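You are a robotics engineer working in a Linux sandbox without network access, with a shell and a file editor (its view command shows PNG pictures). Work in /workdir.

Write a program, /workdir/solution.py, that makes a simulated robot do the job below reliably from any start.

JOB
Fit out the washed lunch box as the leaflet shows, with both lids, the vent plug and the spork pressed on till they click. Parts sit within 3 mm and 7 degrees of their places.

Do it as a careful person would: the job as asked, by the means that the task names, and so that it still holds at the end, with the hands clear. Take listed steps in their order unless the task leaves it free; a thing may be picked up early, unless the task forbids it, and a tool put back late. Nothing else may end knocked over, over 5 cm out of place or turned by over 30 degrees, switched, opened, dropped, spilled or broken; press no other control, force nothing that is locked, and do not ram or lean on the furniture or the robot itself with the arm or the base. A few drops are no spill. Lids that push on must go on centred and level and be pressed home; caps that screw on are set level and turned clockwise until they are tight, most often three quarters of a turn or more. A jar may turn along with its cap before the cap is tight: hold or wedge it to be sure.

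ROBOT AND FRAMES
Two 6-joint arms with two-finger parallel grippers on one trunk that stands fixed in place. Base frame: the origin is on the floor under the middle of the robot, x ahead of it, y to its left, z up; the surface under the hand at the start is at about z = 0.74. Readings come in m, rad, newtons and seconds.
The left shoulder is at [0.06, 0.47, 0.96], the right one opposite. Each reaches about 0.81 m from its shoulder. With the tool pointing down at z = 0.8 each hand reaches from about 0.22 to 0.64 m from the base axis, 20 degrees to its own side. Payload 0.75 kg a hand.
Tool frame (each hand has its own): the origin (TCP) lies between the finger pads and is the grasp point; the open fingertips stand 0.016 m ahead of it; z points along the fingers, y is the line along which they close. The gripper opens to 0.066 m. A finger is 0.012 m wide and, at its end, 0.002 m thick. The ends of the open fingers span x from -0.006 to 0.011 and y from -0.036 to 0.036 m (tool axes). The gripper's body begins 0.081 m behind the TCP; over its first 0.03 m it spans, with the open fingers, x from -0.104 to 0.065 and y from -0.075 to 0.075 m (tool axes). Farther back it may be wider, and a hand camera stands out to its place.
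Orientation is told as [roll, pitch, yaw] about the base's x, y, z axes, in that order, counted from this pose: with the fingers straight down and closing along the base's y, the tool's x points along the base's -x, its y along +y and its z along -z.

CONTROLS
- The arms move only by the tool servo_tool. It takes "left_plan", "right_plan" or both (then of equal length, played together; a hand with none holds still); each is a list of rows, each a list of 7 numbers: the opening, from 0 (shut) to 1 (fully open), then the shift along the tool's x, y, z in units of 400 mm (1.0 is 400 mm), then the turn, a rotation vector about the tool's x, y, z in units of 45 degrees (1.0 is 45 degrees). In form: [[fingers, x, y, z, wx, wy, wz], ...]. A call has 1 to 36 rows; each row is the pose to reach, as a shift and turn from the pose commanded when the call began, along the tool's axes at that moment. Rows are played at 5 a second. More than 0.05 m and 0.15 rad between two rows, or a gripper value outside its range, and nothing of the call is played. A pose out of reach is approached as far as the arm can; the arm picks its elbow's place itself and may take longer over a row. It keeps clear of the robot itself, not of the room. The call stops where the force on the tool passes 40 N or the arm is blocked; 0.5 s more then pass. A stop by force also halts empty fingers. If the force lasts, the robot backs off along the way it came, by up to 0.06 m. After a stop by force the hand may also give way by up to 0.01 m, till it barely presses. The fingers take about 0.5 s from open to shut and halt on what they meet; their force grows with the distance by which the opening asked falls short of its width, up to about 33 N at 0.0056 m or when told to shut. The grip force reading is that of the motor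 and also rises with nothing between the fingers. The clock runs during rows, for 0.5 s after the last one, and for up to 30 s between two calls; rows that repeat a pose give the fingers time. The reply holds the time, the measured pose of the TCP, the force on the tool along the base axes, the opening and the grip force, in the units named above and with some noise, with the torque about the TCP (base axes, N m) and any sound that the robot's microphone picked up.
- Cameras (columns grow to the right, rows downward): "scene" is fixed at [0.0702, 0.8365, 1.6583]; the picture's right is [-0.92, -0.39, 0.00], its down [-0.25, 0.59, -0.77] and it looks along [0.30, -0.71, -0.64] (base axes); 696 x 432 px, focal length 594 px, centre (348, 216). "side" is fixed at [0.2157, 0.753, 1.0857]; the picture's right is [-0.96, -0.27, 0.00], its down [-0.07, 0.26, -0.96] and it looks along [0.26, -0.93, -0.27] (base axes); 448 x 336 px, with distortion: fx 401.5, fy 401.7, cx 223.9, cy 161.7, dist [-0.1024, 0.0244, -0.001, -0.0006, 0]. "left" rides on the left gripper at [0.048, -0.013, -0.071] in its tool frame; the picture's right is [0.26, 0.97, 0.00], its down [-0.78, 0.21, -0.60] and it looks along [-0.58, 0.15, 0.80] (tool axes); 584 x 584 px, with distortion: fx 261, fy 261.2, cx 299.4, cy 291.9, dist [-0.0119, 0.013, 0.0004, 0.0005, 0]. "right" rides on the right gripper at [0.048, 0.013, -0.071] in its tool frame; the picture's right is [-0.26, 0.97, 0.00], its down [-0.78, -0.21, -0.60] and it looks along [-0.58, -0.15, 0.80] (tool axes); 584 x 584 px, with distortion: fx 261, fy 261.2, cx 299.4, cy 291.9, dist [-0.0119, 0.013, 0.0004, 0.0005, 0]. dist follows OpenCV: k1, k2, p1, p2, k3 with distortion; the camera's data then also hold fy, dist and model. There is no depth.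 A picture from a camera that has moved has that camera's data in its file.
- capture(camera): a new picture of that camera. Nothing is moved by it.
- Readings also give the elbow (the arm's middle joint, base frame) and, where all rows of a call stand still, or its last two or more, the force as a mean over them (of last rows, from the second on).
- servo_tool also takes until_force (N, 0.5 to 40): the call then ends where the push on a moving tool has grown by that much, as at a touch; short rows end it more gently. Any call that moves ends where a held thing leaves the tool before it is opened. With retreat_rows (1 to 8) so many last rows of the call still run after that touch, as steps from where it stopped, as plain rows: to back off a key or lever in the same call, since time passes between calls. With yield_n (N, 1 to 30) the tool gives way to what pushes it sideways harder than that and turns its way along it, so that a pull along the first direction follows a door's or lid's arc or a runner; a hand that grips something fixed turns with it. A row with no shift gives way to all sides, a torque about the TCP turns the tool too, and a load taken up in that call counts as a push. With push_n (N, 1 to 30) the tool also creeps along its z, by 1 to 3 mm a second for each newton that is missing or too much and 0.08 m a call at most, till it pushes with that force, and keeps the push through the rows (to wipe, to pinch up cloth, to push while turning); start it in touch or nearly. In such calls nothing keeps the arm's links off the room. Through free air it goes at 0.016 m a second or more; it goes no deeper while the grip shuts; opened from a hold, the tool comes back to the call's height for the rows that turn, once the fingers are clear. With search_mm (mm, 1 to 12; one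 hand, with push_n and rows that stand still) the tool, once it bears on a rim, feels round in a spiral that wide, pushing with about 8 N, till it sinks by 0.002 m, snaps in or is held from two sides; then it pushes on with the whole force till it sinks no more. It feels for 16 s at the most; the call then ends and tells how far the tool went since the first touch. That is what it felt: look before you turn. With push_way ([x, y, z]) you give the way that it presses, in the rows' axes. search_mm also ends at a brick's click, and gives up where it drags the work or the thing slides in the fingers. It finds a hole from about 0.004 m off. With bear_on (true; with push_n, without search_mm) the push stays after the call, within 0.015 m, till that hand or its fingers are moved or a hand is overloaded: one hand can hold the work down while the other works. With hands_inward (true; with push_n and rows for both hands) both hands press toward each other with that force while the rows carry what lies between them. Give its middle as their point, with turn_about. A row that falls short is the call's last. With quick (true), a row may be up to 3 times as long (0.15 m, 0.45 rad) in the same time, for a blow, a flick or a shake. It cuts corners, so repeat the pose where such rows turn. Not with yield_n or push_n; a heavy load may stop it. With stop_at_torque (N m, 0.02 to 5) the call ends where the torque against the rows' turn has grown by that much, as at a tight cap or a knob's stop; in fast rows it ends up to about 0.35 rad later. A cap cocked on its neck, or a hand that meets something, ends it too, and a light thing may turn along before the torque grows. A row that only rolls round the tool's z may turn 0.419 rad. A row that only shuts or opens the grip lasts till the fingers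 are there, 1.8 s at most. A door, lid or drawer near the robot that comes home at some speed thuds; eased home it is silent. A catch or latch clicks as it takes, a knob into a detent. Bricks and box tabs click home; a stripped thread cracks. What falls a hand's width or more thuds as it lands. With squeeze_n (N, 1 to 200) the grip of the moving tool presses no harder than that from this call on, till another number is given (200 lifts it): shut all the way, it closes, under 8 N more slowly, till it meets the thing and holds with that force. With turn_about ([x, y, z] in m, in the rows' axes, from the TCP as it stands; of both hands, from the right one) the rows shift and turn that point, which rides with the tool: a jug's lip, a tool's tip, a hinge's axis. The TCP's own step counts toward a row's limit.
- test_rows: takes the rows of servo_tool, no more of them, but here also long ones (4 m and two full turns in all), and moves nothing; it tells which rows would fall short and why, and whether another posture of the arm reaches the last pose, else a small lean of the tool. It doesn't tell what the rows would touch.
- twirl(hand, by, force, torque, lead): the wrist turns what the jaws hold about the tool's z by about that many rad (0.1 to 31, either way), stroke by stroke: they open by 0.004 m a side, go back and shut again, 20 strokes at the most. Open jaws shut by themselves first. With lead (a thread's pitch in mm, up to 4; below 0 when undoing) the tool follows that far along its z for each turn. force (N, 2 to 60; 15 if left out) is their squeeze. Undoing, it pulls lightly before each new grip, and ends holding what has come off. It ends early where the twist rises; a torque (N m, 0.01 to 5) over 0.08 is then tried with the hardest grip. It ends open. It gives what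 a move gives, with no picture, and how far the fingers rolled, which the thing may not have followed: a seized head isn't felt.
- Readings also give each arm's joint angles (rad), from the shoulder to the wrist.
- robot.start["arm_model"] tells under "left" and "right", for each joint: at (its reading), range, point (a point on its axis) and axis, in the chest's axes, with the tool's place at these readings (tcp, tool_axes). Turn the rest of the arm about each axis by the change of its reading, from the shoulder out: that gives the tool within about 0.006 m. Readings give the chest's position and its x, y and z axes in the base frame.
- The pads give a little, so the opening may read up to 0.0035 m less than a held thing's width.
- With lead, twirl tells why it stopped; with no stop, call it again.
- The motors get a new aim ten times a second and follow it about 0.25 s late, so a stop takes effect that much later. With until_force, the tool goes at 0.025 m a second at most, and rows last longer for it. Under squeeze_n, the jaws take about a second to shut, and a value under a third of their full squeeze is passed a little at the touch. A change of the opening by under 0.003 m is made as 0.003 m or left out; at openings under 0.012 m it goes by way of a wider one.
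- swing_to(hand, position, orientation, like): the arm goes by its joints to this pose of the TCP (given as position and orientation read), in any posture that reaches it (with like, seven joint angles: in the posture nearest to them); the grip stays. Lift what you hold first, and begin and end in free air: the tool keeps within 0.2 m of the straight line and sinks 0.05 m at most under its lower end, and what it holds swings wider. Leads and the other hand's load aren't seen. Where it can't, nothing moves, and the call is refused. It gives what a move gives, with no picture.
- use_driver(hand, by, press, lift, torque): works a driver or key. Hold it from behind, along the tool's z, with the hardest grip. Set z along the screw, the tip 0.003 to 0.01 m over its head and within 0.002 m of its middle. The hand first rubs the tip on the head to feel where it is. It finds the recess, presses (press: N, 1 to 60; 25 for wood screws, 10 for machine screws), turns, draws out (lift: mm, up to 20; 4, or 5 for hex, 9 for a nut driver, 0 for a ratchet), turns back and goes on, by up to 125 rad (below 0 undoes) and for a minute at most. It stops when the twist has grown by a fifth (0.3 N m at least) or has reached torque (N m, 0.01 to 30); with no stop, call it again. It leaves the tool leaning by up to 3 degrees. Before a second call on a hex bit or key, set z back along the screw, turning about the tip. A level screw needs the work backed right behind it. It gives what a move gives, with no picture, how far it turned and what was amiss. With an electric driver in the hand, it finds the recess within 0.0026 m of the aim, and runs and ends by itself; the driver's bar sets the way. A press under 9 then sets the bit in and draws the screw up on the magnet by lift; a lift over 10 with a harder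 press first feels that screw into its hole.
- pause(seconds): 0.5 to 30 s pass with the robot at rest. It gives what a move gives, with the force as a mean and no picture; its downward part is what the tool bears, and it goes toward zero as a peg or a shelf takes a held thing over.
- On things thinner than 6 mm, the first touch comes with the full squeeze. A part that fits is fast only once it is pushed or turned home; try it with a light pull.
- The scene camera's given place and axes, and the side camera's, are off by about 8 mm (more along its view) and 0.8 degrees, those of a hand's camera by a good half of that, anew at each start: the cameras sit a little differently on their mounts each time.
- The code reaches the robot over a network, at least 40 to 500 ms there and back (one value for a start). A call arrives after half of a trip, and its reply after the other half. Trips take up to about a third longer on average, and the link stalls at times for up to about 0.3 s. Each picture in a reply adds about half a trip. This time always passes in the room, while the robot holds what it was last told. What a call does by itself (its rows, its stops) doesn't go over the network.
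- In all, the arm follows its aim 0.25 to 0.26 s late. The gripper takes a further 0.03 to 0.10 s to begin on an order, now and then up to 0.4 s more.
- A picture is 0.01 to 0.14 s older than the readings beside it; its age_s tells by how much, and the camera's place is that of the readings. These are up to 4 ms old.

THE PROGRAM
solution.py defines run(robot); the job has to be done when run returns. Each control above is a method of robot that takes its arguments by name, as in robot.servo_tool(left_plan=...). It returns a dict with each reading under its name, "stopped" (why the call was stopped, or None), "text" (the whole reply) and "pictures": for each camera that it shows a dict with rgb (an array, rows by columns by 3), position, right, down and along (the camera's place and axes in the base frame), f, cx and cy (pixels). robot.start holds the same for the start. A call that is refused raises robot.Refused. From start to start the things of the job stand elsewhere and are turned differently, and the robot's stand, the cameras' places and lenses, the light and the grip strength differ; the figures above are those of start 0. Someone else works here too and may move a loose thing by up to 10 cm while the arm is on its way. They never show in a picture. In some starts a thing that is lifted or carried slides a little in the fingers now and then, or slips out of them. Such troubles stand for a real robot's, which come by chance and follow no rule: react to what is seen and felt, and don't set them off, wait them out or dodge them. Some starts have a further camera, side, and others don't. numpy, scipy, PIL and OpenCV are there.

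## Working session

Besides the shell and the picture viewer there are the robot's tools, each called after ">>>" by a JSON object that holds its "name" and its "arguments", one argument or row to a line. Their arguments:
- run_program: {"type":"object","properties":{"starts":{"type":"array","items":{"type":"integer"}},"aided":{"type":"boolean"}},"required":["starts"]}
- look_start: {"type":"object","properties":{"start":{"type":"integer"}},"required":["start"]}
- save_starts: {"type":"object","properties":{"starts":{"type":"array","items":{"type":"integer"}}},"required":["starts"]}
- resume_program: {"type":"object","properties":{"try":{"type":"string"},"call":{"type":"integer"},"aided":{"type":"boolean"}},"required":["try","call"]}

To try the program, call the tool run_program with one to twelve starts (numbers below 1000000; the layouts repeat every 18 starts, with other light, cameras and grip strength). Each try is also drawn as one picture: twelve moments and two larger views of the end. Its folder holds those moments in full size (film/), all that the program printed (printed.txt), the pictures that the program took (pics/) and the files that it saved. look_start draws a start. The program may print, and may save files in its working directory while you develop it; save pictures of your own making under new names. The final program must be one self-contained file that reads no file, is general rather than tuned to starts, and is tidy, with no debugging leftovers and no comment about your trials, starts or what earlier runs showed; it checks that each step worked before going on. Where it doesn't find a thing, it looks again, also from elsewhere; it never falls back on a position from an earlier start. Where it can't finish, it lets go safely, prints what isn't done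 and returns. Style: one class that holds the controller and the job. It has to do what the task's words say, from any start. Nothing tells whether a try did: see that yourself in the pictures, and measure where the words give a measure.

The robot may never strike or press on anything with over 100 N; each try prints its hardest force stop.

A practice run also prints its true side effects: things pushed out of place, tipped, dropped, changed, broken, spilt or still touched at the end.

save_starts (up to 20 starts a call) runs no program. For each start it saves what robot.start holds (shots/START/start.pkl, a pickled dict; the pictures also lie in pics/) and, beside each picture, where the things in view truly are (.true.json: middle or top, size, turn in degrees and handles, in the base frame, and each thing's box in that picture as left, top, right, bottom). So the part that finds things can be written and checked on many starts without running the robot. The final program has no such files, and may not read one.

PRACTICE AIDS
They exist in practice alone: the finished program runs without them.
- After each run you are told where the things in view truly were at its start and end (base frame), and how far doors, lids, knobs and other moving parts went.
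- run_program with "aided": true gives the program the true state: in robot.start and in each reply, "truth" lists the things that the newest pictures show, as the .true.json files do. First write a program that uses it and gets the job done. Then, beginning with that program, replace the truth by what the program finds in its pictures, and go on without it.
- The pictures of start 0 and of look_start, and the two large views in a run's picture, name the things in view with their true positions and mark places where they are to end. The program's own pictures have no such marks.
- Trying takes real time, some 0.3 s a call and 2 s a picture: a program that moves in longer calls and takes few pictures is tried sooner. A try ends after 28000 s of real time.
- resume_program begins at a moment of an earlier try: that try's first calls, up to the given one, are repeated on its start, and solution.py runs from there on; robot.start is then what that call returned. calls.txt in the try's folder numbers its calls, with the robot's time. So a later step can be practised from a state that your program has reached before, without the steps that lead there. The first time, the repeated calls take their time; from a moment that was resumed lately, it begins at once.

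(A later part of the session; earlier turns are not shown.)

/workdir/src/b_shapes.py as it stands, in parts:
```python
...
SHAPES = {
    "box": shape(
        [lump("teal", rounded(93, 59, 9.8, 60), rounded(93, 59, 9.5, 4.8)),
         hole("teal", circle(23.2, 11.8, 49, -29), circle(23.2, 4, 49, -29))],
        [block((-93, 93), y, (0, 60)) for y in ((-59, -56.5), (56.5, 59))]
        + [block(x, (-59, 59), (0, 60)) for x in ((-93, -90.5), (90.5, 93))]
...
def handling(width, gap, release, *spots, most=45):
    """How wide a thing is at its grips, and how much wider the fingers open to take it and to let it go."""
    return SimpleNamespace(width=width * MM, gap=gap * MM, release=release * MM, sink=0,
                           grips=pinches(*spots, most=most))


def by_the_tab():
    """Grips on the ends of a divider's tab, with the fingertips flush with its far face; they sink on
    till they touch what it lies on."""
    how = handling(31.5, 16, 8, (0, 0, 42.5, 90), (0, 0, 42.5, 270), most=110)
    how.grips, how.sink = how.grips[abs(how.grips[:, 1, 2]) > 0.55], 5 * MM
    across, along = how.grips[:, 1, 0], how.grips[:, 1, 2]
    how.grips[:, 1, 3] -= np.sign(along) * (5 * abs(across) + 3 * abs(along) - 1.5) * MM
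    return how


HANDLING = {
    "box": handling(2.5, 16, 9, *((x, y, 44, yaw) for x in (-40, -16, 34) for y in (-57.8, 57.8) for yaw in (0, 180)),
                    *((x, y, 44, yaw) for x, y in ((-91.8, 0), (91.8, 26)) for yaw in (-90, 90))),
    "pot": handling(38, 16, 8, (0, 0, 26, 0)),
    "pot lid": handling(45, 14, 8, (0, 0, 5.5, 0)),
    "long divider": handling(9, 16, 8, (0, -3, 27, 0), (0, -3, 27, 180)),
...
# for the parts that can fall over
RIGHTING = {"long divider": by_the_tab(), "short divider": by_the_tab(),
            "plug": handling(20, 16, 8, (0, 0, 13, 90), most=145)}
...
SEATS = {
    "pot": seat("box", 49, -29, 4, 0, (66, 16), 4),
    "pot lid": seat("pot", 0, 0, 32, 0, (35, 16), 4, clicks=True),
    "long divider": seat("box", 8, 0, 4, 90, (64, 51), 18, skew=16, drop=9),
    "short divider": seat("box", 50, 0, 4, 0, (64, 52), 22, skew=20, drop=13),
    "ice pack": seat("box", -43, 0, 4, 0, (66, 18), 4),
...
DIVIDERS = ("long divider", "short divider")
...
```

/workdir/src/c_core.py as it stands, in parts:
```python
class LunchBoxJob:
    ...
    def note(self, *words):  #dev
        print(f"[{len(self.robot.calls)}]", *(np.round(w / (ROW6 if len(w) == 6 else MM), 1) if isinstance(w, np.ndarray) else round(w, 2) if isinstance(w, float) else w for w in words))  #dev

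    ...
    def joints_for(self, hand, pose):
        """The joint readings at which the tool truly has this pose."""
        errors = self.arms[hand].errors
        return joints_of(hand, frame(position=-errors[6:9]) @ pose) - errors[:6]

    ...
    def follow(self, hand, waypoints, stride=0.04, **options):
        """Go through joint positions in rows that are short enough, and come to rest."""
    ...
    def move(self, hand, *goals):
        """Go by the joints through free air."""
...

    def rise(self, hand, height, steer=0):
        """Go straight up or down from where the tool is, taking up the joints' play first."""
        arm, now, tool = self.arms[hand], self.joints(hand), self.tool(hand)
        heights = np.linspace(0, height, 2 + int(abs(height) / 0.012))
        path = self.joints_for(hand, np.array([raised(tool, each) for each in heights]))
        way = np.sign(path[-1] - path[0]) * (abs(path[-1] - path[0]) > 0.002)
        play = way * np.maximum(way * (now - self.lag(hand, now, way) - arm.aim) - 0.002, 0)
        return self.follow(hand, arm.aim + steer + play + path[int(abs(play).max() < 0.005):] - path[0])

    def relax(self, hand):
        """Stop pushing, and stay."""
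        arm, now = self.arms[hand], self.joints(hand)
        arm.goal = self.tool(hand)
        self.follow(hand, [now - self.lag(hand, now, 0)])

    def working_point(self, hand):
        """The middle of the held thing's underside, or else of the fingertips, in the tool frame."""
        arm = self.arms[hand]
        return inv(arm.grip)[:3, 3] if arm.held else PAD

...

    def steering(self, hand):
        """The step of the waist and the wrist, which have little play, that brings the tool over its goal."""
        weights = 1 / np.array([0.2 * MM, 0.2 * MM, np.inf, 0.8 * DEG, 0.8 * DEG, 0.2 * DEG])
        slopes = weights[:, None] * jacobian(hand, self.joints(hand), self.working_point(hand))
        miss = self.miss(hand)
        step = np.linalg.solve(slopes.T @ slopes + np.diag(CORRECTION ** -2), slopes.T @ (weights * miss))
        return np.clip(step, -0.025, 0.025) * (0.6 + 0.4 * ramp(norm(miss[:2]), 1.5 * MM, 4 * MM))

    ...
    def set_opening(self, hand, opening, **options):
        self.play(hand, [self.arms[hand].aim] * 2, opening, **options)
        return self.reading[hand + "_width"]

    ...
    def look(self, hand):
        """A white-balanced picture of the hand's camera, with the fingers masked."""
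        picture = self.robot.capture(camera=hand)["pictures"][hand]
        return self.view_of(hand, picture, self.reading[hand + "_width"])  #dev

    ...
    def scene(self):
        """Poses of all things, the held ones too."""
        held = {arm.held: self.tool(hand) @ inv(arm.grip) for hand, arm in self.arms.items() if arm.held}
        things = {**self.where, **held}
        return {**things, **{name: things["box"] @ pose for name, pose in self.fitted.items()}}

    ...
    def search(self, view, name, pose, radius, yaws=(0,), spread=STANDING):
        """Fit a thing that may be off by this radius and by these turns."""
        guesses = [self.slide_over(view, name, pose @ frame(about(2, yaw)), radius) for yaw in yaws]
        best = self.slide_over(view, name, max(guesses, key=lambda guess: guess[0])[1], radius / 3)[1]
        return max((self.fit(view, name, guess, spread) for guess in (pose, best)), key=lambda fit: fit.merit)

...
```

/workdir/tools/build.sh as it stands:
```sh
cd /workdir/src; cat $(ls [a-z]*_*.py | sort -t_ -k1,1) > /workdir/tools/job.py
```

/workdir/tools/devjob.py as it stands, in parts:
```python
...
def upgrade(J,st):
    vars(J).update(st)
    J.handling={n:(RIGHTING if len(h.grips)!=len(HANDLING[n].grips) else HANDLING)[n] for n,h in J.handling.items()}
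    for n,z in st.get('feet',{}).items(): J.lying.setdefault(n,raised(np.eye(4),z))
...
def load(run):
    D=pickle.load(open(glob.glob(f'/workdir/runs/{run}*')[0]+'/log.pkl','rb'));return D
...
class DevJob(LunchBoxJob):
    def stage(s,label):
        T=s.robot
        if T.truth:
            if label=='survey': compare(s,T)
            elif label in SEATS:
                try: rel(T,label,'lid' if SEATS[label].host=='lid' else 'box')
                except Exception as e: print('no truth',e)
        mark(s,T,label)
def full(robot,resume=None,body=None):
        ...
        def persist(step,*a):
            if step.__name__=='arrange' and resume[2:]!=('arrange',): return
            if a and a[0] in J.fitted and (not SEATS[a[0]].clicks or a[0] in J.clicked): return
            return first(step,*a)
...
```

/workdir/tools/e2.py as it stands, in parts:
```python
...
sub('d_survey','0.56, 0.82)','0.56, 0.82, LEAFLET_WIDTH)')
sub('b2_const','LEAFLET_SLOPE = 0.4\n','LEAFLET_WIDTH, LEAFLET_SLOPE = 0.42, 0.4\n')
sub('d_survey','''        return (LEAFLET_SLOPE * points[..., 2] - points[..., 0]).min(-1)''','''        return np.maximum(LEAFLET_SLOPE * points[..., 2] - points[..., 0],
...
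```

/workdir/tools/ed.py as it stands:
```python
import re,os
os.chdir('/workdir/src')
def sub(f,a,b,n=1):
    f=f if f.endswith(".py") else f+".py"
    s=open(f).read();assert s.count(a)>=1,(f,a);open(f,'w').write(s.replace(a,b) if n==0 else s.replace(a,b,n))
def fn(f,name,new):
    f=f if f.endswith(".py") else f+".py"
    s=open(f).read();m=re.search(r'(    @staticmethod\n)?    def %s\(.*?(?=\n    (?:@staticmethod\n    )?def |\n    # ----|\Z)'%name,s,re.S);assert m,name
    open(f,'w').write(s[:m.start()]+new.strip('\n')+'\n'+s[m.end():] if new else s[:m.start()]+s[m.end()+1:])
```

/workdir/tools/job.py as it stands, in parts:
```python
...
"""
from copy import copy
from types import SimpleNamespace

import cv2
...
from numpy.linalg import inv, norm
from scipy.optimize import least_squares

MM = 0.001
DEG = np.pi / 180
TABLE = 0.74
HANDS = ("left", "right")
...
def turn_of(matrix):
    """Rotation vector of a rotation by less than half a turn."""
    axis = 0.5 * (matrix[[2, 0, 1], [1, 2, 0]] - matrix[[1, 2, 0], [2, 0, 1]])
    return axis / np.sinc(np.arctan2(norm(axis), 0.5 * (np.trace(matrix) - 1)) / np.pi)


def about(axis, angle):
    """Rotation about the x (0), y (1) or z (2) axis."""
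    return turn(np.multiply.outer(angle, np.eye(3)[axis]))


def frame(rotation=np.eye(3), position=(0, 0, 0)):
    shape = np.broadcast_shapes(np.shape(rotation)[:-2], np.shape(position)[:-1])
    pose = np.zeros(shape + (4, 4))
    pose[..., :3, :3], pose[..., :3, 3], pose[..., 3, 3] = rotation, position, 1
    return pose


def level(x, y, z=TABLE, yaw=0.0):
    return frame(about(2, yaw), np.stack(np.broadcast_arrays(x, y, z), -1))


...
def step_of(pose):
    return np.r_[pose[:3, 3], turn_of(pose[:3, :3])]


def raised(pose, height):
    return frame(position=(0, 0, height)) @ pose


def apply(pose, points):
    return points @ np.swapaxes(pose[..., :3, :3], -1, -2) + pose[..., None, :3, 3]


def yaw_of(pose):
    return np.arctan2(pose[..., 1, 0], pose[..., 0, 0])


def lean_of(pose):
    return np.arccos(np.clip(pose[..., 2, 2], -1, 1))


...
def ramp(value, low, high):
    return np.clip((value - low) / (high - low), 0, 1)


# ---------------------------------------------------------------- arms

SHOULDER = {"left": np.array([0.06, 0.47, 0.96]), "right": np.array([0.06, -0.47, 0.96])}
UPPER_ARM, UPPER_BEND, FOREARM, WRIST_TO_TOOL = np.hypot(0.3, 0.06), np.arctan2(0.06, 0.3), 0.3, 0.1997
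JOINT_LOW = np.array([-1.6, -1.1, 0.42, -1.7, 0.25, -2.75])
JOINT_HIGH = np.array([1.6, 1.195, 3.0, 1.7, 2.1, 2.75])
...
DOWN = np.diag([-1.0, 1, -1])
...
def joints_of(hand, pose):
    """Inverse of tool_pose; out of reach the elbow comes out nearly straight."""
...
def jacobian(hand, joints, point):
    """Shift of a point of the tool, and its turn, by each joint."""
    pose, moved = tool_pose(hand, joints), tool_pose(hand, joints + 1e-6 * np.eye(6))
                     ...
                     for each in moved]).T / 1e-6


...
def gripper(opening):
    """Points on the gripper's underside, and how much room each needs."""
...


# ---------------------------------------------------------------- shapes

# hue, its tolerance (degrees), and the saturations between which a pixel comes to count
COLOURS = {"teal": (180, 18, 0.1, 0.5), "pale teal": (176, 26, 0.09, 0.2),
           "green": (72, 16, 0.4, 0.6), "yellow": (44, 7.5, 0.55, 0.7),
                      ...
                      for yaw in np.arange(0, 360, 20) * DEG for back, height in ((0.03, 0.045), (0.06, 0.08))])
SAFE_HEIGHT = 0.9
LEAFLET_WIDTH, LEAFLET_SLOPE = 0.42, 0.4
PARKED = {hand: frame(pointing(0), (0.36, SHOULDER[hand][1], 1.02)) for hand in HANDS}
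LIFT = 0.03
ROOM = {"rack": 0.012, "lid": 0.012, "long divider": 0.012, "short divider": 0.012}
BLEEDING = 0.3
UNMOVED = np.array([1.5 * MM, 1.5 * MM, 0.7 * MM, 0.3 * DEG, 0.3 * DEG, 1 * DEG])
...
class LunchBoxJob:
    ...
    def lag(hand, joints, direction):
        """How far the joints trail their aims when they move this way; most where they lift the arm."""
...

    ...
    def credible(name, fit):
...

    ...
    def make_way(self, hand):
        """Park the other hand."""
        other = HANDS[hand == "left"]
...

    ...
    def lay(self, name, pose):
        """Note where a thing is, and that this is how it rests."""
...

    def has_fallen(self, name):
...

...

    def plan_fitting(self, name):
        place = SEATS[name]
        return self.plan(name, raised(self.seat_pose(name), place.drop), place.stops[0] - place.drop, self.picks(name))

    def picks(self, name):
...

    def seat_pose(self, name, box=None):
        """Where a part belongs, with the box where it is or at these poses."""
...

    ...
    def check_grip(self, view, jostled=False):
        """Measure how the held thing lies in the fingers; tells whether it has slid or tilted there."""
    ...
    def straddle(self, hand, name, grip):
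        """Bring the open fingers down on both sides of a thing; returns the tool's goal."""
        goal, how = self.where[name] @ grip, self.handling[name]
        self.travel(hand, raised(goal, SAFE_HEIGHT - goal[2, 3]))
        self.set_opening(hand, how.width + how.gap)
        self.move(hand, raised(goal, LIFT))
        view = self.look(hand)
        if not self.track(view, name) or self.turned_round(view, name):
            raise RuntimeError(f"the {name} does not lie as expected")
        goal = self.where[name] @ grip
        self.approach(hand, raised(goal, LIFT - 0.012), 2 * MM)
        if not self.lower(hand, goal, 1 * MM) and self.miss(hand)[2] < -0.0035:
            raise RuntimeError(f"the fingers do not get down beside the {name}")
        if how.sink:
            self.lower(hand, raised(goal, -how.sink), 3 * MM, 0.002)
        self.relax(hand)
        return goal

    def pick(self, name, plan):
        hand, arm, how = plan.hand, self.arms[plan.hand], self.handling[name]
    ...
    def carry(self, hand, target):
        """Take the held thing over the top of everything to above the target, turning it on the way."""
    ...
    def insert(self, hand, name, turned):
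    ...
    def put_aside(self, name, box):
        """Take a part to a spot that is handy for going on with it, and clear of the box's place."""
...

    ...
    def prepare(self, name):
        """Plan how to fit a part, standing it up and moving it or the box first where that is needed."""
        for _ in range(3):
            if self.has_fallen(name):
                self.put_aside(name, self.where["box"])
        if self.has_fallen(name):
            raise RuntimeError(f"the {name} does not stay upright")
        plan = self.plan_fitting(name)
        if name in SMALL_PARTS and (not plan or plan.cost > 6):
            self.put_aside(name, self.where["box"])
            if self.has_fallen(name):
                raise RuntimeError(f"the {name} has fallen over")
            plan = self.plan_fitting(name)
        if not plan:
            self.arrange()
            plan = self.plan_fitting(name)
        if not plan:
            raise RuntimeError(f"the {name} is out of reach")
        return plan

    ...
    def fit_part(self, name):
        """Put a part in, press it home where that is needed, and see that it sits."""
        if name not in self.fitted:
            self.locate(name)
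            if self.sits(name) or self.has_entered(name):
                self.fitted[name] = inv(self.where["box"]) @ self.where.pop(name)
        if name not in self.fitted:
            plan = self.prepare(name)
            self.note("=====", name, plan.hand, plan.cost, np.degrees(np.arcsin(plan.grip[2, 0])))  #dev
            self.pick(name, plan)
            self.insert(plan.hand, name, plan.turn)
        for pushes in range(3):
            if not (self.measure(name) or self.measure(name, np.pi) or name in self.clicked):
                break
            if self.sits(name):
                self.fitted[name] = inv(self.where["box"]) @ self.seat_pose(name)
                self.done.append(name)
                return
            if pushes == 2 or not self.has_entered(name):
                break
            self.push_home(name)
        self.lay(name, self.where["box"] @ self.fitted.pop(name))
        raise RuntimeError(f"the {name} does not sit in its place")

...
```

View /workdir/view/a.png

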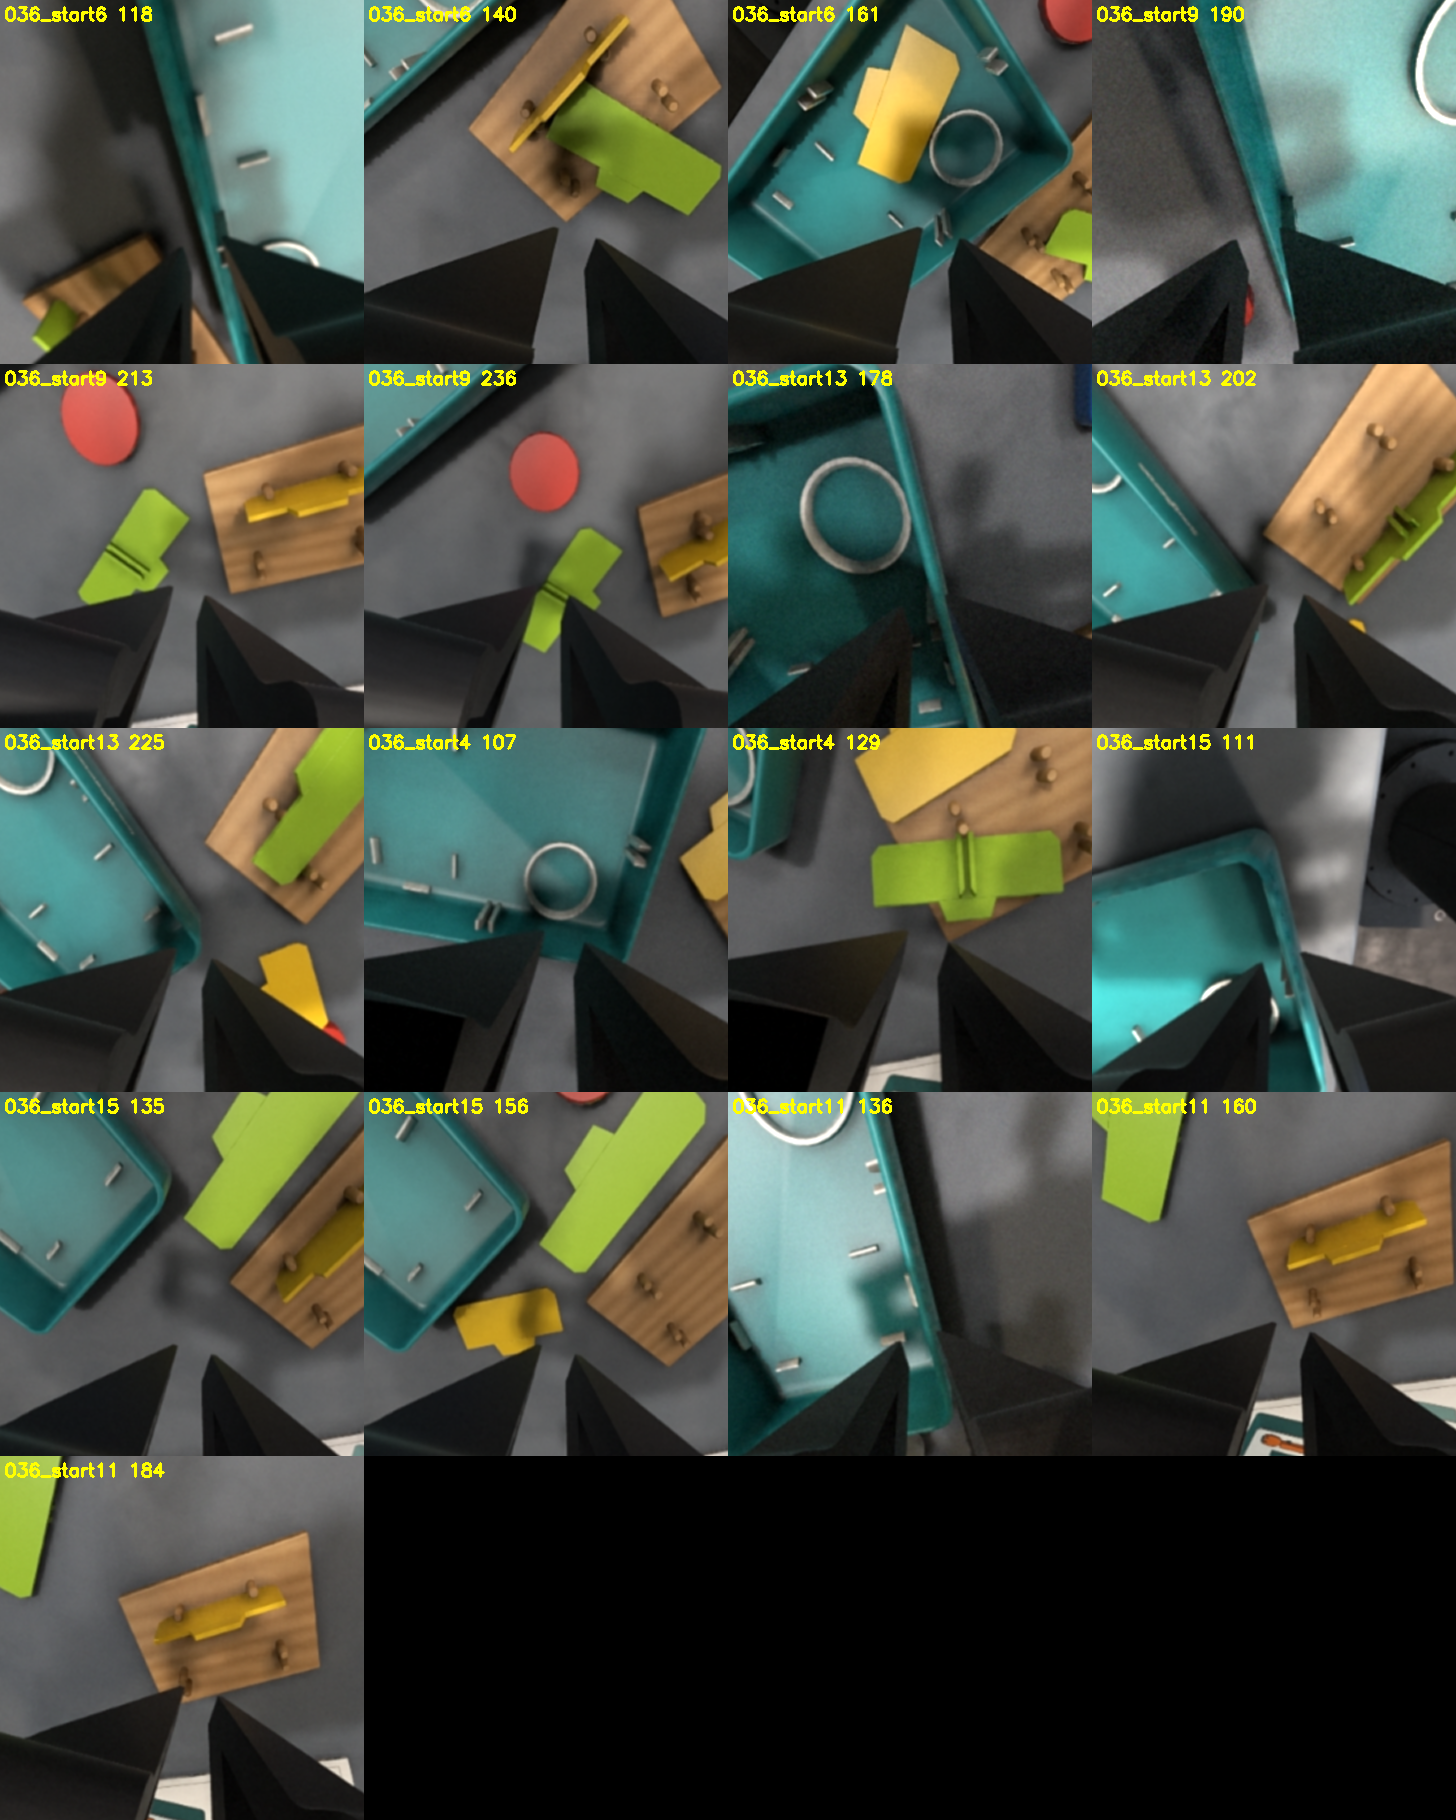

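```bash
cd /workdir; rm -rf src_ctx9; cp -r src src_ctx9; cd tools; cat > e11.py <<'E'
from ed import *
import re
s=open('b_shapes.py').read()
a=s.index('def by_the_tab');b=s.index('HANDLING = {')
s=s[:a]+'''def by_the_edges(*places):
    """Grips across the height of a divider that lies on either face, at these places along it.
    The fingers sink on till they touch what it lies on."""
    how = handling(36, 12, 8, (0, 0, 3, 0), (0, 0, 3, 180), most=35)
    how.sink = 6 * MM
    how.grips = np.concatenate([frame(about(0, face * DEG), np.array((side * x, 0, 18)) * MM) @ how.grips
                                for x in places for side in (-1, 1) for face in (-90, 90)])
    return how


'''+s[b:]
s=s.replace('{"long divider": by_the_tab(), "short divider": by_the_tab(),','{"long divider": by_the_edges(30, 44), "short divider": by_the_edges(28),')
open('b_shapes.py','w').write(s)

sub('b2_const','SAFE_HEIGHT = 0.9\n','''SAFE_HEIGHT = 0.9
UPRIGHT = np.eye(3)
MEETINGS = np.array([frame(about(2, yaw * DEG) @ about(0, tilt * DEG), (x, y, 0.92))
                     for x in (0.28, 0.34, 0.4) for y in (-0.06, 0, 0.06)
                     for yaw in range(0, 360, 15) for tilt in (-54, -45, -36, 36, 45, 54)])
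''')
sub('b2_const','ROW6 =','PASSED = np.array([4 * MM, 4 * MM, 4 * MM, 2 * DEG, 2 * DEG, 2 * DEG])\nROW6 =')

sub('c_core','''    def rise(self, hand, height, steer=0):
        """Go straight up or down from where the tool is, taking up the joints' play first."""''','''    def rise(self, hand, height, steer=0, axes=UPRIGHT):
        """Go straight up or down the last of the axes from where the tool is, taking up the joints' play first."""''')
sub('c_core','''        path = self.joints_for(hand, np.array([raised(tool, each) for each in heights]))
''','''        path = self.joints_for(hand, frame(position=np.outer(heights, axes[:, 2])) @ tool)
''')
fn('c_core','miss','''
    def miss(self, hand, axes=UPRIGHT):
        """Shift of the working point and turn that would bring the tool to its goal, in these axes."""
        goal, tool = self.arms[hand].goal, self.tool(hand)
        shift = (goal - tool)[:3] @ np.r_[self.working_point(hand), 1]
        return np.r_[shift @ axes, turn_of(goal[:3, :3] @ tool[:3, :3].T) @ axes]
''')
sub('c_core','def steering(self, hand):','def steering(self, hand, axes):')
sub('c_core','''        slopes = weights[:, None] * jacobian(hand, self.joints(hand), self.working_point(hand))
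        miss = self.miss(hand)
''','''        slopes = weights[:, None] * np.kron(np.eye(2), axes.T) @ jacobian(hand, self.joints(hand), self.working_point(hand))
        miss = self.miss(hand, axes)
''')
fn('c_core','lower','''
    def lower(self, hand, goal, tolerance, stride=0.015, axes=UPRIGHT):
        """Come down the last of the axes onto a goal, steering on the way; false if the tool is held up."""
        arm, resting, behind = self.arms[hand], False, 0.0
        arm.goal, free = goal, min(self.reading[hand + "_wrist_force"] @ axes[:, 2], 3)
        for _ in range(40):
            miss = self.miss(hand, axes)
            height, off = -miss[2], max(norm(miss[:2]), 0.1 * abs(miss[5])) / tolerance
            if height > 0.002 and off < 1.3 + height / 0.006:
                step = min(stride, max(height - 0.006, 0.003), height - 0.0005)
                if not self.rise(hand, -step, self.steering(hand, axes), axes):
                    return False
                short, force = step - height - self.miss(hand, axes)[2], self.reading[hand + "_wrist_force"] @ axes[:, 2]
                resting, behind = False, max(0.0, 0.8 * behind + short)
                self.note("    down", self.miss(hand, axes), self.reading[hand + "_wrist_force"])  #dev
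                if behind > 0.008 or (behind > 0.0025 and force > free + 4):
                    return False
                free = force if behind < 0.001 else free
            elif off > 1:
                now, step = self.joints(hand), self.steering(hand, axes)
                step[1:3] = 0 if resting else (now - self.lag(hand, now, 0) - arm.aim)[1:3]
                self.follow(hand, [arm.aim + step])
                resting, tolerance = True, 1.08 * tolerance
            else:
                break
        self.note("  lowered", _, self.miss(hand, axes))  #dev
        return True
''')

sub('e_plan','''    def plan_fitting(self, name):
        place = SEATS[name]
''','''    def posture_cost(self, hand, tools):
        """Cost of tool poses in free air, and of drawing back from them: how near the joints are to their limits."""
        joints = self.joints_for(hand, np.array([tools, tools @ frame(position=(0, 0, -0.07))]))
        slack = np.minimum(joints - JOINT_LOW, JOINT_HIGH - joints).min((0, -1))
        return np.where((slack > 0.05) & (tools[..., 2, 2] < -0.5),
                        3 * ramp(slack, 0.4, 0) ** 2 + 0.3 * joints[0, ..., 3] ** 2, np.inf)

    def plan_passing(self, name):
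        """The best way to take a fallen divider by its edges and pass it to the hand that fits it, or None."""
        place, upright, plans = SEATS[name], copy(self), []
        upright.handling = HANDLING
        turns, edges, faces = SHAPES[name].turns, self.handling[name].grips, HANDLING[name].grips
        for giver, taker in (HANDS, HANDS[::-1]):
            pick = self.pick_cost(giver, name)[0] + 8 * edges[:, 0, 2] ** 2
            put = upright.put_cost(taker, name, raised(self.seat_pose(name), place.drop), place.stops[0] - place.drop)
            options = []
            for (edge, pick_cost), (face, put_cost), turned in product(cheapest(pick, 8), cheapest(put.min(0), 8), turns):
                if gap_between(edges[edge], turned @ faces[face]) > 0.008:
                    options.append((pick_cost + put_cost, edge, face, turned))
            for cost, edge, face, turned in sorted(options, key=lambda option: option[0])[:12]:
                tools = {giver: MEETINGS @ edges[edge], taker: MEETINGS @ turned @ faces[face]}
                costs = sum(self.posture_cost(hand, tools[hand]) for hand in HANDS)
                costs[tools["right"][:, 1, 2] - tools["left"][:, 1, 2] < 1] = np.inf
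                plans.append(SimpleNamespace(
                    hand=giver, cost=cost + costs.min(), grip=edges[edge], source=self.where[name],
                    meeting=MEETINGS[costs.argmin()], taker=taker, turned=turned, new_grip=faces[face],
                    turn=turns[put[:, face].argmin()]))
        return min((plan for plan in plans if np.isfinite(plan.cost)), key=lambda plan: plan.cost, default=None)

    def plan_fitting(self, name):
        if name in DIVIDERS and self.has_fallen(name):
            return self.plan_passing(name)
        place = SEATS[name]
''')
sub('a_head','from copy import copy\n','from copy import copy\nfrom itertools import product\n')
sub('a_head','from scipy.optimize import least_squares\n','from scipy.optimize import least_squares\nfrom scipy.spatial.distance import cdist\n')
sub('a_head','''

# ---------------------------------------------------------------- arms
''','''

def cheapest(costs, count):
    """Indices and values of the least finite costs."""
    return [(index, costs[index]) for index in np.argsort(costs)[:count] if np.isfinite(costs[index])]


# ---------------------------------------------------------------- arms
''')
sub('a_head','''

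# ---------------------------------------------------------------- shapes
''','''

def gap_between(giver, taker):
    """How far two grippers at these poses stay apart when one passes a divider to the other."""
    (first, first_room), (second, second_room) = gripper(0.044), gripper(0.034)
    return (cdist(apply(giver, first), apply(taker, second)) - first_room[:, None] - second_room).min()


# ---------------------------------------------------------------- shapes
''')

sub('f_hand','''        if how.sink:
            self.lower(hand, raised(goal, -how.sink), 3 * MM, 0.002)
        self.relax(hand)
        return goal
''','''        if how.sink:
            self.lower(hand, raised(goal, -how.sink), 3 * MM, 0.002)
        else:
            self.relax(hand)
        return goal
''')
fn('f_hand','pick','''
    def close_on(self, hand, name, grip, goal):
        """Shut the fingers, which are meant to be at the goal, and take the thing to be held with this grip."""
        arm, how = self.arms[hand], self.handling[name]
        along = (inv(goal) @ self.tool(hand))[:3, 3] * (1, 0, 1)
        width = self.set_opening(hand, 0)
        tilt = turn_of((inv(goal) @ self.tool(hand))[:3, :3])[1]
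        self.note("closed", width / MM, np.r_[along], tilt / DEG, self.reading[hand + "_gripper_force"])  #dev
        if abs(width - how.width + MM) > 2 * MM + how.sink / 3:
            raise RuntimeError(f"the fingers did not close on the {name}")
        arm.held, arm.grip, arm.in_view = name, grip @ frame(about(1, tilt), along), 0

    def pick(self, name, plan):
        hand, arm = plan.hand, self.arms[plan.hand]
        self.lying[name] = self.lying.get(name, np.eye(4)) @ inv(self.where[name]) @ plan.source
        self.where[name] = plan.source
        self.handled.add(name)
        goal = self.straddle(hand, name, plan.grip)
        self.close_on(hand, name, plan.grip, goal)
        arm.source = self.where.pop(name)
        self.rise(hand, LIFT)
        arm.goal = raised(goal, LIFT)
        self.check_grip(self.look(hand))

    def draw_back(self, hand, opening):
        """Open the fingers in free air, and draw the tool back along its own axis."""
        self.set_opening(hand, opening)
        self.rise(hand, 0.07, axes=self.tool(hand)[:3, :3] @ DOWN)
        self.arms[hand].goal = self.tool(hand)

    def pass_on(self, name, plan):
        """Hold out a divider that is held by its edges, and take it by its tab with the other hand."""
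        giver, taker, opening = self.arms[plan.hand], self.arms[plan.taker], HANDLING[name].width + 0.025
        self.carry(plan.hand, plan.meeting)
        self.check_grip(self.look(plan.hand))
        self.set_opening(plan.taker, opening)
        grip = plan.turned @ plan.new_grip
        try:
            for back in (0.07, 0.03):
                self.move(plan.taker, self.scene()[name] @ grip @ frame(position=(0, 0, -back)))
                fit = self.search(self.look(plan.taker), name, self.scene()[name], 0.012, spread=PASSED)
                self.note("passed", fit.count, fit.support, step_of(inv(self.scene()[name]) @ fit.pose), fit.doubt, self.miss(plan.taker))  #dev
                if not self.credible(name, fit):
                    raise RuntimeError(f"the {name} is not seen in the other hand")
                giver.grip = inv(fit.pose) @ self.tool(plan.hand)
            goal = self.scene()[name] @ grip
            if not self.lower(plan.taker, goal, 1 * MM, 0.01, goal[:3, :3] @ DOWN):
                raise RuntimeError(f"the fingers do not get round the {name}")
            self.relax(plan.taker)
            self.handling[name] = HANDLING[name]
            self.close_on(plan.taker, name, plan.new_grip, goal)
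        except RuntimeError:
            self.handling[name] = RIGHTING[name]
            self.draw_back(plan.taker, opening)
            raise
        giver.held = giver.grip = None
        taker.source = giver.source
        self.draw_back(plan.hand, RIGHTING[name].width + RIGHTING[name].release)
        self.make_way(plan.taker)
        self.check_grip(self.look(plan.taker))
''')
sub('g_job','''        for _ in range(3):
            if self.has_fallen(name):
                self.put_aside(name, self.where["box"])
        if self.has_fallen(name):
            raise RuntimeError(f"the {name} does not stay upright")
''','''        for _ in range(3):
            if self.has_fallen(name):
                plan = self.plan_passing(name) if name in DIVIDERS else None
                if plan:
                    return plan
                self.put_aside(name, self.where["box"])
        if self.has_fallen(name):
            raise RuntimeError(f"the {name} does not stay upright")
''')
sub('g_job','''            self.insert(plan.hand, name, plan.turn)
''','''            if self.has_fallen(name):
                self.pass_on(name, plan)
            self.insert(next(hand for hand in HANDS if self.arms[hand].held), name, plan.turn)
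''')
E
PYTHONPATH=. python e11.py; sh build.sh; cat > g3.py <<'E'
"""offline: plan passing with the true pose guessed"""
from devjob import *
def marked(run,call):
    D=pickle.load(open(glob.glob(f'/workdir/runs/{run}*')[0]+'/marks.pkl','rb'));M=D['marks'][call]
    J=LunchBoxJob(SimpleNamespace(start=D['start']));upgrade(J,pickle.loads(M['state']));J.robot=SimpleNamespace(calls=[]);return J,M['truth']
if __name__=='__main__':
  for run,call,n in (('036_start11',160,'long divider'),('036_start15',135,'long divider'),('036_start15',156,'short divider'),('036_start9',213,'long divider'),('036_start13',202,'short divider')):
    J,tr=marked(run,call);t=tr[n]
    for tilt in (90,-90):
      for flip in (0,180):
        J.lay(n,level(*t['centre'][:2],TABLE,(t['yaw']+flip)*DEG)@resting(n,tilt*DEG));t0=time.time();p=J.plan_passing(n)
        print(run,n,tilt,flip,round(time.time()-t0,2),[c.min().round(1) for c in J.picks(n).values()],p and (p.hand,round(p.cost,1),p.grip[:3,3]/MM,round(np.degrees(np.arcsin(p.grip[0,2]))),round(np.degrees(np.arcsin(p.new_grip[0,2]))),p.meeting[:3,3]/MM,round(yaw_of(p.meeting)/DEG),round(lean_of(p.meeting)/DEG),joints_of(p.hand,p.meeting@p.grip),joints_of(p.taker,p.meeting@p.turned@p.new_grip)))
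E
python g3.py 2>&1 | sed 's/np.float64//g;s/array//g' | cut -c1-230
```

```text
036_start11 long divider 90 0 0.06 [(0.4), (inf)] ('left', (2.4), ([-26.6,  16. ,  18. ]), 0, -10, ([400.,  60., 920.]), -45, 36, ([-0.6,  0.7,  1.2, -0.9,  1.5,  0.4]), ([1. , 0.5, 1.4, 0.1, 0.6, 1.7]))
036_start11 long divider 90 180 0.07 [(1.0), (inf)] ('left', (2.6), ([-43.9,  16.4,  18. ]), -15, -5, ([400., -60., 920.]), 30, 54, ([-1. ,  0.6,  1.1, -0.4,  0.8,  1.9]), ([ 0.5,  0.7,  1.2,  0.9,  1.5, -0.3]))
036_start11 long divider -90 0 0.03 [(2.1), (inf)] None
036_start11 long divider -90 180 0.06 [(1.3), (inf)] ('left', (3.6), ([-43.9, -16.4,  18. ]), -15, -5, ([400.,  60., 920.]), 135, 36, ([-0.6,  0.7,  1.1, -1. ,  1.3,  0.4]), ([ 1.1,  0.6,  1.2, -0.4,  0.8, -1. ]))
036_start15 long divider 90 0 0.08 [(0.8), (inf)] ('left', (1.3), ([-41.7,  16.2,  18. ]), 5, -5, ([400.,  60., 920.]), -45, 36, ([-0.5,  0.6,  1.4, -0.9,  1.4,  0.5]), ([ 1. ,  0.5,  1.3, -0.1,  0.7, -1.3]))
036_start15 long divider 90 180 0.04 [(0.9), (inf)] None
036_start15 long divider -90 0 0.05 [(2.1), (inf)] None
036_start15 long divider -90 180 0.08 [(1.6), (inf)] ('left', (3.2), ([ 48.5, -15.7,  18. ]), -5, -5, ([400.,   0., 920.]), -150, 54, ([-1.1,  0.4,  1.5,  0.2,  0.6,  1.4]), ([ 0.6,  0.7,  1.2,  1. ,  1.2, -0.2]))
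036_start15 short divider 90 0 0.02 [(inf), (inf)] None
036_start15 short divider 90 180 0.01 [(inf), (inf)] None
036_start15 short divider -90 0 0.01 [(inf), (inf)] None
036_start15 short divider -90 180 0.02 [(inf), (inf)] None
036_start9 long divider 90 0 0.08 [(0.6), (inf)] ('left', (1.2), ([-42.9,  16.4,  18. ]), 10, 5, ([400.,  60., 920.]), -45, 36, ([-0.5,  0.5,  1.5, -1. ,  1.3,  0.5]), ([ 1.1,  0.5,  1.3, -0.4,  0.8,  2.1]))
036_start9 long divider 90 180 0.08 [(0.2), (inf)] ('left', (0.9), ([42.9, 16.4, 18. ]), -10, 5, ([400., -60., 920.]), 45, 54, ([-0.9,  0.6,  1.2, -0.2,  0.7,  1.6]), ([ 0.5,  0.7,  1.1,  0.9,  1.5, -0.4]))
036_start9 long divider -90 0 0.08 [(1.1), (inf)] ('left', (2.1), ([-42.9, -16.4,  18. ]), 10, 0, ([400., -60., 920.]), -150, 54, ([-0.8,  0.7,  1.1, -0.4,  0.8,  2. ]), ([ 0.5,  0.6,  1.3,  1. ,  1.4, -0.3]))
036_start9 long divider -90 180 0.07 [(1.7), (inf)] ('left', (2.6), ([ 49.6, -15.2,  18. ]), -10, 5, ([400., -60., 920.]), -150, 54, ([-1.2,  0.6,  1.1,  0.3,  0.8,  1.2]), ([ 0.5,  0.7,  1.2,  0.9,  1.5, -0.3]))
036_start13 short divider 90 0 0.06 [(3.7), (inf)] ('left', (4.7), ([34.6, 14.7, 18. ]), -15, 0, ([340.,  60., 920.]), -30, 36, ([-0.6,  0.7,  1.1, -0.9,  1.6,  0.2]), ([ 1.1,  0.4,  1.5, -0.1,  0.6, -1.5]))
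036_start13 short divider 90 180 0.09 [(1.9), (inf)] ('left', (2.9), ([-28.1,  16.4,  18. ]), 15, 0, ([400., -60., 920.]), 30, 54, ([-1.1,  0.7,  1.1,  0.4,  0.8, -2. ]), ([ 0.5,  0.6,  1.3,  1. ,  1.4, -0.3]))
036_start13 short divider -90 0 0.1 [(1.9), (inf)] ('left', (2.9), ([ 28.1, -16.4,  18. ]), -15, 0, ([400., -60., 920.]), -150, 54, ([-1.1,  0.7,  1.1,  0.4,  0.8, -2. ]), ([ 0.5,  0.6,  1.3,  1. ,  1.4, -0.3]))
036_start13 short divider -90 180 0.06 [(3.7), (inf)] ('left', (4.7), ([-34.6, -14.7,  18. ]), 15, 0, ([340.,  60., 920.]), 150, 36, ([-0.6,  0.7,  1.1, -0.9,  1.6,  0.2]), ([ 1.1,  0.4,  1.5, -0.1,  0.6, -1.5]))
```

```bash
cd /workdir/tools; cat > e12.py <<'E'
from ed import *
fn('e_plan','posture_cost','''
    def meeting_cost(self, hand, grips):
        """Cost of each grip at each place where the hands can meet: the tool leans toward the other
        hand, and the joints keep off their limits, also when it draws back."""
        tools = MEETINGS @ grips[:, None]
        joints = self.joints_for(hand, np.array([tools, tools @ frame(position=(0, 0, -0.07))]))
        slack = np.minimum(joints - JOINT_LOW, JOINT_HIGH - joints).min((0, -1))
        leaning = (tools[..., 2, 2] < -0.5) & (tools[..., 1, 2] * np.sign(SHOULDER[hand][1]) < -0.4)
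        return np.where(leaning & (slack > 0.05), 3 * ramp(slack, 0.4, 0) ** 2 + 0.3 * joints[0, ..., 3] ** 2, np.inf)
''')
fn('e_plan','plan_passing','''
    def plan_passing(self, name):
        """The best way to take a fallen divider by its edges and pass it to the hand that fits it, or None."""
        place, upright, plans = SEATS[name], copy(self), []
        upright.handling = HANDLING
        turns, edges, faces = SHAPES[name].turns, self.handling[name].grips, HANDLING[name].grips
        for giver, taker in (HANDS, HANDS[::-1]):
            pick = self.pick_cost(giver, name)[0] + 8 * edges[:, 0, 2] ** 2
            put = upright.put_cost(taker, name, raised(self.seat_pose(name), place.drop), place.stops[0] - place.drop)
            givings, takings = np.argsort(pick)[:40], np.argsort(put.min(0))[:16]
            giving = pick[givings, None] + self.meeting_cost(giver, edges[givings])
            for turned in turns:
                costs = giving[:, None] + put.min(0)[takings, None] + self.meeting_cost(taker, turned @ faces[takings])
                for index in np.argsort(costs.min(-1), axis=None)[:np.isfinite(costs.min(-1)).sum()]:
                    given, taken = divmod(index, len(takings))
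                    if gap_between(edges[givings[given]], turned @ faces[takings[taken]]) > 0.008:
                        plans.append(SimpleNamespace(
                            hand=giver, cost=costs[given, taken].min(), grip=edges[givings[given]],
                            source=self.where[name], meeting=MEETINGS[costs[given, taken].argmin()], taker=taker,
                            turned=turned, new_grip=faces[takings[taken]], turn=turns[put[:, takings[taken]].argmin()]))
                        break
        return min(plans, key=lambda plan: plan.cost, default=None)
''')
sub('a_head','from itertools import product\n','')
sub('a_head','''

def cheapest(costs, count):
    """Indices and values of the least finite costs."""
    return [(index, costs[index]) for index in np.argsort(costs)[:count] if np.isfinite(costs[index])]
''','')
E
PYTHONPATH=. python e12.py; sh build.sh; python g3.py 2>&1 | sed 's/np.float64//g;s/array//g' | cut -c1-130
cat > ../solution.py <<'E'
import sys; sys.path.insert(0,'/workdir/tools')
from devjob import *
def body(J,T):
    n='long divider'
    J.persist(J.fit_part,n);J.stage(n)
def run(robot): full(robot,('036_start15',135),body)
E
```

```text
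036_start11 long divider 90 0 0.29 [(0.4), (inf)] ('left', (2.4), ([-26.6,  16. ,  18. ]), 0, -10, ([400.,  60., 920.]), -45, 36, 
036_start11 long divider 90 180 0.34 [(1.0), (inf)] ('left', (2.6), ([-43.9,  16.4,  18. ]), -15, -5, ([400., -60., 920.]), 30, 54
036_start11 long divider -90 0 0.33 [(2.1), (inf)] ('left', (7.4), ([ 45.1, -16.4,  18. ]), 10, 0, ([340., -60., 920.]), -135, 54,
036_start11 long divider -90 180 0.31 [(1.3), (inf)] ('left', (3.7), ([-43.9, -16.4,  18. ]), -15, -5, ([400.,  60., 920.]), 150, 
036_start15 long divider 90 0 0.29 [(0.8), (inf)] ('left', (1.3), ([-41.7,  16.2,  18. ]), 5, -5, ([400.,  60., 920.]), -45, 36, (
036_start15 long divider 90 180 0.37 [(0.9), (inf)] None
036_start15 long divider -90 0 0.37 [(2.1), (inf)] None
036_start15 long divider -90 180 0.27 [(1.6), (inf)] ('left', (3.2), ([ 48.5, -15.7,  18. ]), -5, -5, ([400.,   0., 920.]), -150, 
036_start15 short divider 90 0 0.41 [(inf), (inf)] None
036_start15 short divider 90 180 0.41 [(inf), (inf)] None
036_start15 short divider -90 0 0.39 [(inf), (inf)] None
036_start15 short divider -90 180 0.36 [(inf), (inf)] None
036_start9 long divider 90 0 0.3 [(0.6), (inf)] ('left', (1.3), ([-42.9,  16.4,  18. ]), 10, 5, ([400., -60., 920.]), 30, 54, ([-1
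036_start9 long divider 90 180 0.3 [(0.2), (inf)] ('left', (0.9), ([42.9, 16.4, 18. ]), -10, 5, ([400., -60., 920.]), 45, 54, ([-0
036_start9 long divider -90 0 0.27 [(1.1), (inf)] ('left', (2.1), ([-42.9, -16.4,  18. ]), 10, 0, ([400., -60., 920.]), -150, 54, 
036_start9 long divider -90 180 0.28 [(1.7), (inf)] ('left', (2.6), ([ 49.6, -15.2,  18. ]), -10, 5, ([400., -60., 920.]), -150, 5
036_start13 short divider 90 0 0.35 [(3.7), (inf)] ('left', (4.7), ([34.6, 14.7, 18. ]), -15, 0, ([340.,  60., 920.]), -30, 36, ([
036_start13 short divider 90 180 0.35 [(1.9), (inf)] ('left', (2.9), ([-28.1,  16.4,  18. ]), 15, 0, ([400.,  60., 920.]), -45, 36
036_start13 short divider -90 0 0.35 [(1.9), (inf)] ('left', (2.9), ([ 28.1, -16.4,  18. ]), -15, 0, ([400.,  60., 920.]), 135, 36
036_start13 short divider -90 180 0.36 [(3.7), (inf)] ('left', (4.7), ([-34.6, -14.7,  18. ]), 15, 0, ([340.,  60., 920.]), 150, 3
```

```bash
cd /workdir/tools; cat > g4.py <<'E'
from g3 import *
J,tr=marked('036_start15',135);n='long divider';t=tr[n]
J.lay(n,level(*t['centre'][:2],TABLE,(t['yaw']+180)*DEG)@resting(n,90*DEG))
e=J.handling[n].grips;p=J.pick_cost('left',n)[0];f=HANDLING[n].grips
up=copy(J);up.handling=HANDLING;pl=SEATS[n];put=up.put_cost('right',n,raised(J.seat_pose(n),pl.drop),pl.stops[0]-pl.drop).min(0)
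tk=np.argsort(put)[:16];print(put[tk],np.degrees(np.arcsin(f[tk,0,2])),f[tk,0,0]);mt=J.meeting_cost('right',f[tk]);print(mt.min(1))
for i in np.argsort(p)[:12]:
    mg=J.meeting_cost('left',e[i:i+1]);print(p[i].round(1),e[i,:3,3]/MM,np.degrees(np.arcsin(e[i,0,2])).round(),e[i,0,0].round(),mg.min().round(1),(mg+mt).min(1)[:8],[round(gap_between(e[i],f[k])/MM) for k in tk[:8]])
E
python g4.py
```

```text
[0.1 0.2 0.5 0.5 0.5 0.6 0.6 0.8 0.8 1.1 1.2 1.4 1.8 1.8 1.8 2.2] [ -5. -10.   0.  -5. -15.   0. -10. -15. -20. -20. -25. -25. -30. -30.   5.   5.] [ 1.   1.   1.  -1.   1.  -1.  -1.  -1.   0.9 -0.9  0.9 -0.9  0.9 -0.9 -1.   1. ]
[0.  0.  0.  0.  0.  0.  0.  0.  0.  0.  0.1 0.1 0.1 0.2 0.  0. ]
0.9 [-28.7  16.4  18. ] -20.0 1.0 0.0 [inf inf inf 0.3 inf 0.3 0.3 0.3] [4, 3, 2, 3, -1, 4, 3, 1]
0.9 [-23.4  14.7  18. ] -15.0 -1.0 0.0 [0.2 0.3 0.2 0.2 0.3 0.2 0.3 0.3] [3, 0, 1, 4, -6, 3, -2, -5]
1.2 [-27.6  16.2  18. ] -25.0 1.0 0.0 [inf inf inf 0.4 inf 0.3 0.4 0.4] [3, 4, 2, 2, 0, 3, 3, 1]
1.2 [-22.4  14.1  18. ] -20.0 -1.0 0.0 [0.3 0.3 0.3 0.3 0.3 0.3 0.3 0.3] [2, 3, 2, 4, -4, 3, -5, -9]
1.6 [-21.4  13.3  18. ] -25.0 -1.0 0.0 [0.3 0.4 0.3 0.3 0.4 0.3 0.4 0.4] [3, 1, 1, 3, -5, 2, -7, -9]
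1.7 [-26.4  16.   18. ] -30.0 1.0 0.1 [inf inf inf 0.4 inf 0.4 0.4 0.4] [2, 1, 2, 2, -4, 3, 0, -4]
1.9 [-20.6  12.6  18. ] -30.0 -1.0 0.1 [0.3 0.4 0.3 0.3 0.4 0.3 0.4 0.4] [3, 0, 2, 2, -4, 2, -7, -12]
2.2 [-24.4  15.2  18. ] -10.0 -1.0 0.0 [0.2 0.3 0.2 0.3 0.3 0.2 0.3 0.3] [3, 2, 2, 3, -3, 3, 1, -8]
2.3 [-25.3  15.6  18. ] -35.0 1.0 0.2 [inf inf inf 0.4 inf 0.4 0.5 0.5] [3, 2, 3, 1, -4, 2, 0, -9]
2.4 [-19.8  11.7  18. ] -35.0 -1.0 0.2 [1.1 0.8 1.6 0.4 1.7 0.4 0.4 0.5] [2, 0, 3, 3, -5, 1, -3, -12]
2.6 [-29.9  16.4  18. ] -15.0 1.0 0.0 [inf inf inf 0.3 inf 0.3 0.3 0.3] [4, 4, 3, 3, 3, 2, 5, 2]
inf [-30.1  16.4  18. ] 15.0 -1.0 0.0 [0.3 0.3 0.3 0.3 0.2 0.3 0.3 0.3] [10, 13, 7, 14, 15, 11, 16, 18]
```

>>> {"name": "resume_program", "arguments": {
  "try": "036_start15",
  "call": 135,
  "aided": true
}}

```text
start 15: the program ran to its end; ended at 346 s after 75 calls; force stops 0; side effects: none; picture: runs/037_start15/film.png
truly, at the start (base frame, m): lunch box middle [0.409, -0.071, 0.77], turned 153.0 degrees; dressing pot middle [0.335, 0.324, 0.76], turned 24.0 degrees; long divider middle [0.545, 0.168, 0.774], turned -65.0 degrees; short divider middle [0.507, 0.151, 0.774], turned -65.0 degrees; ice pack middle [0.297, 0.123, 0.751], turned 9.0 degrees; dressing pot lid middle [0.39, 0.14, 0.746], turned -150.0 degrees; lunch box lid middle [0.475, -0.352, 0.757], turned 96.0 degrees; vent plug middle [0.611, -0.097, 0.75], turned -93.0 degrees; spork middle [0.299, -0.267, 0.757], turned -92.0 degrees; spork rest middle [0.299, -0.262, 0.746], turned -92.0 degrees; peg rack middle [0.527, 0.16, 0.755], turned -65.0 degrees
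truly, at the end (base frame, m): lunch box middle [0.366, 0.004, 0.77], turned -166.0 degrees; dressing pot middle [0.335, 0.324, 0.76], turned 24.0 degrees; long divider middle [0.355, 0.001, 0.768], turned -76.0 degrees; short divider middle [0.507, 0.151, 0.774], turned -66.0 degrees; ice pack middle [0.297, 0.123, 0.751], turned 9.0 degrees; dressing pot lid middle [0.39, 0.14, 0.746], turned -150.0 degrees; lunch box lid middle [0.475, -0.352, 0.757], turned 96.0 degrees; vent plug middle [0.611, -0.097, 0.75], turned -93.0 degrees; spork middle [0.299, -0.267, 0.757], turned -92.0 degrees; juice jug middle [0.37, 0.557, 0.774], turned -90.0 degrees; spork rest middle [0.299, -0.262, 0.746], turned -92.0 degrees; dust cover middle [0.545, 0.575, 0.778], turned -90.0 degrees; peg rack middle [0.527, 0.16, 0.755], turned -66.0 degrees; juicer motor base middle [0.48, 0.775, 0.779], turned -90.0 degrees
```

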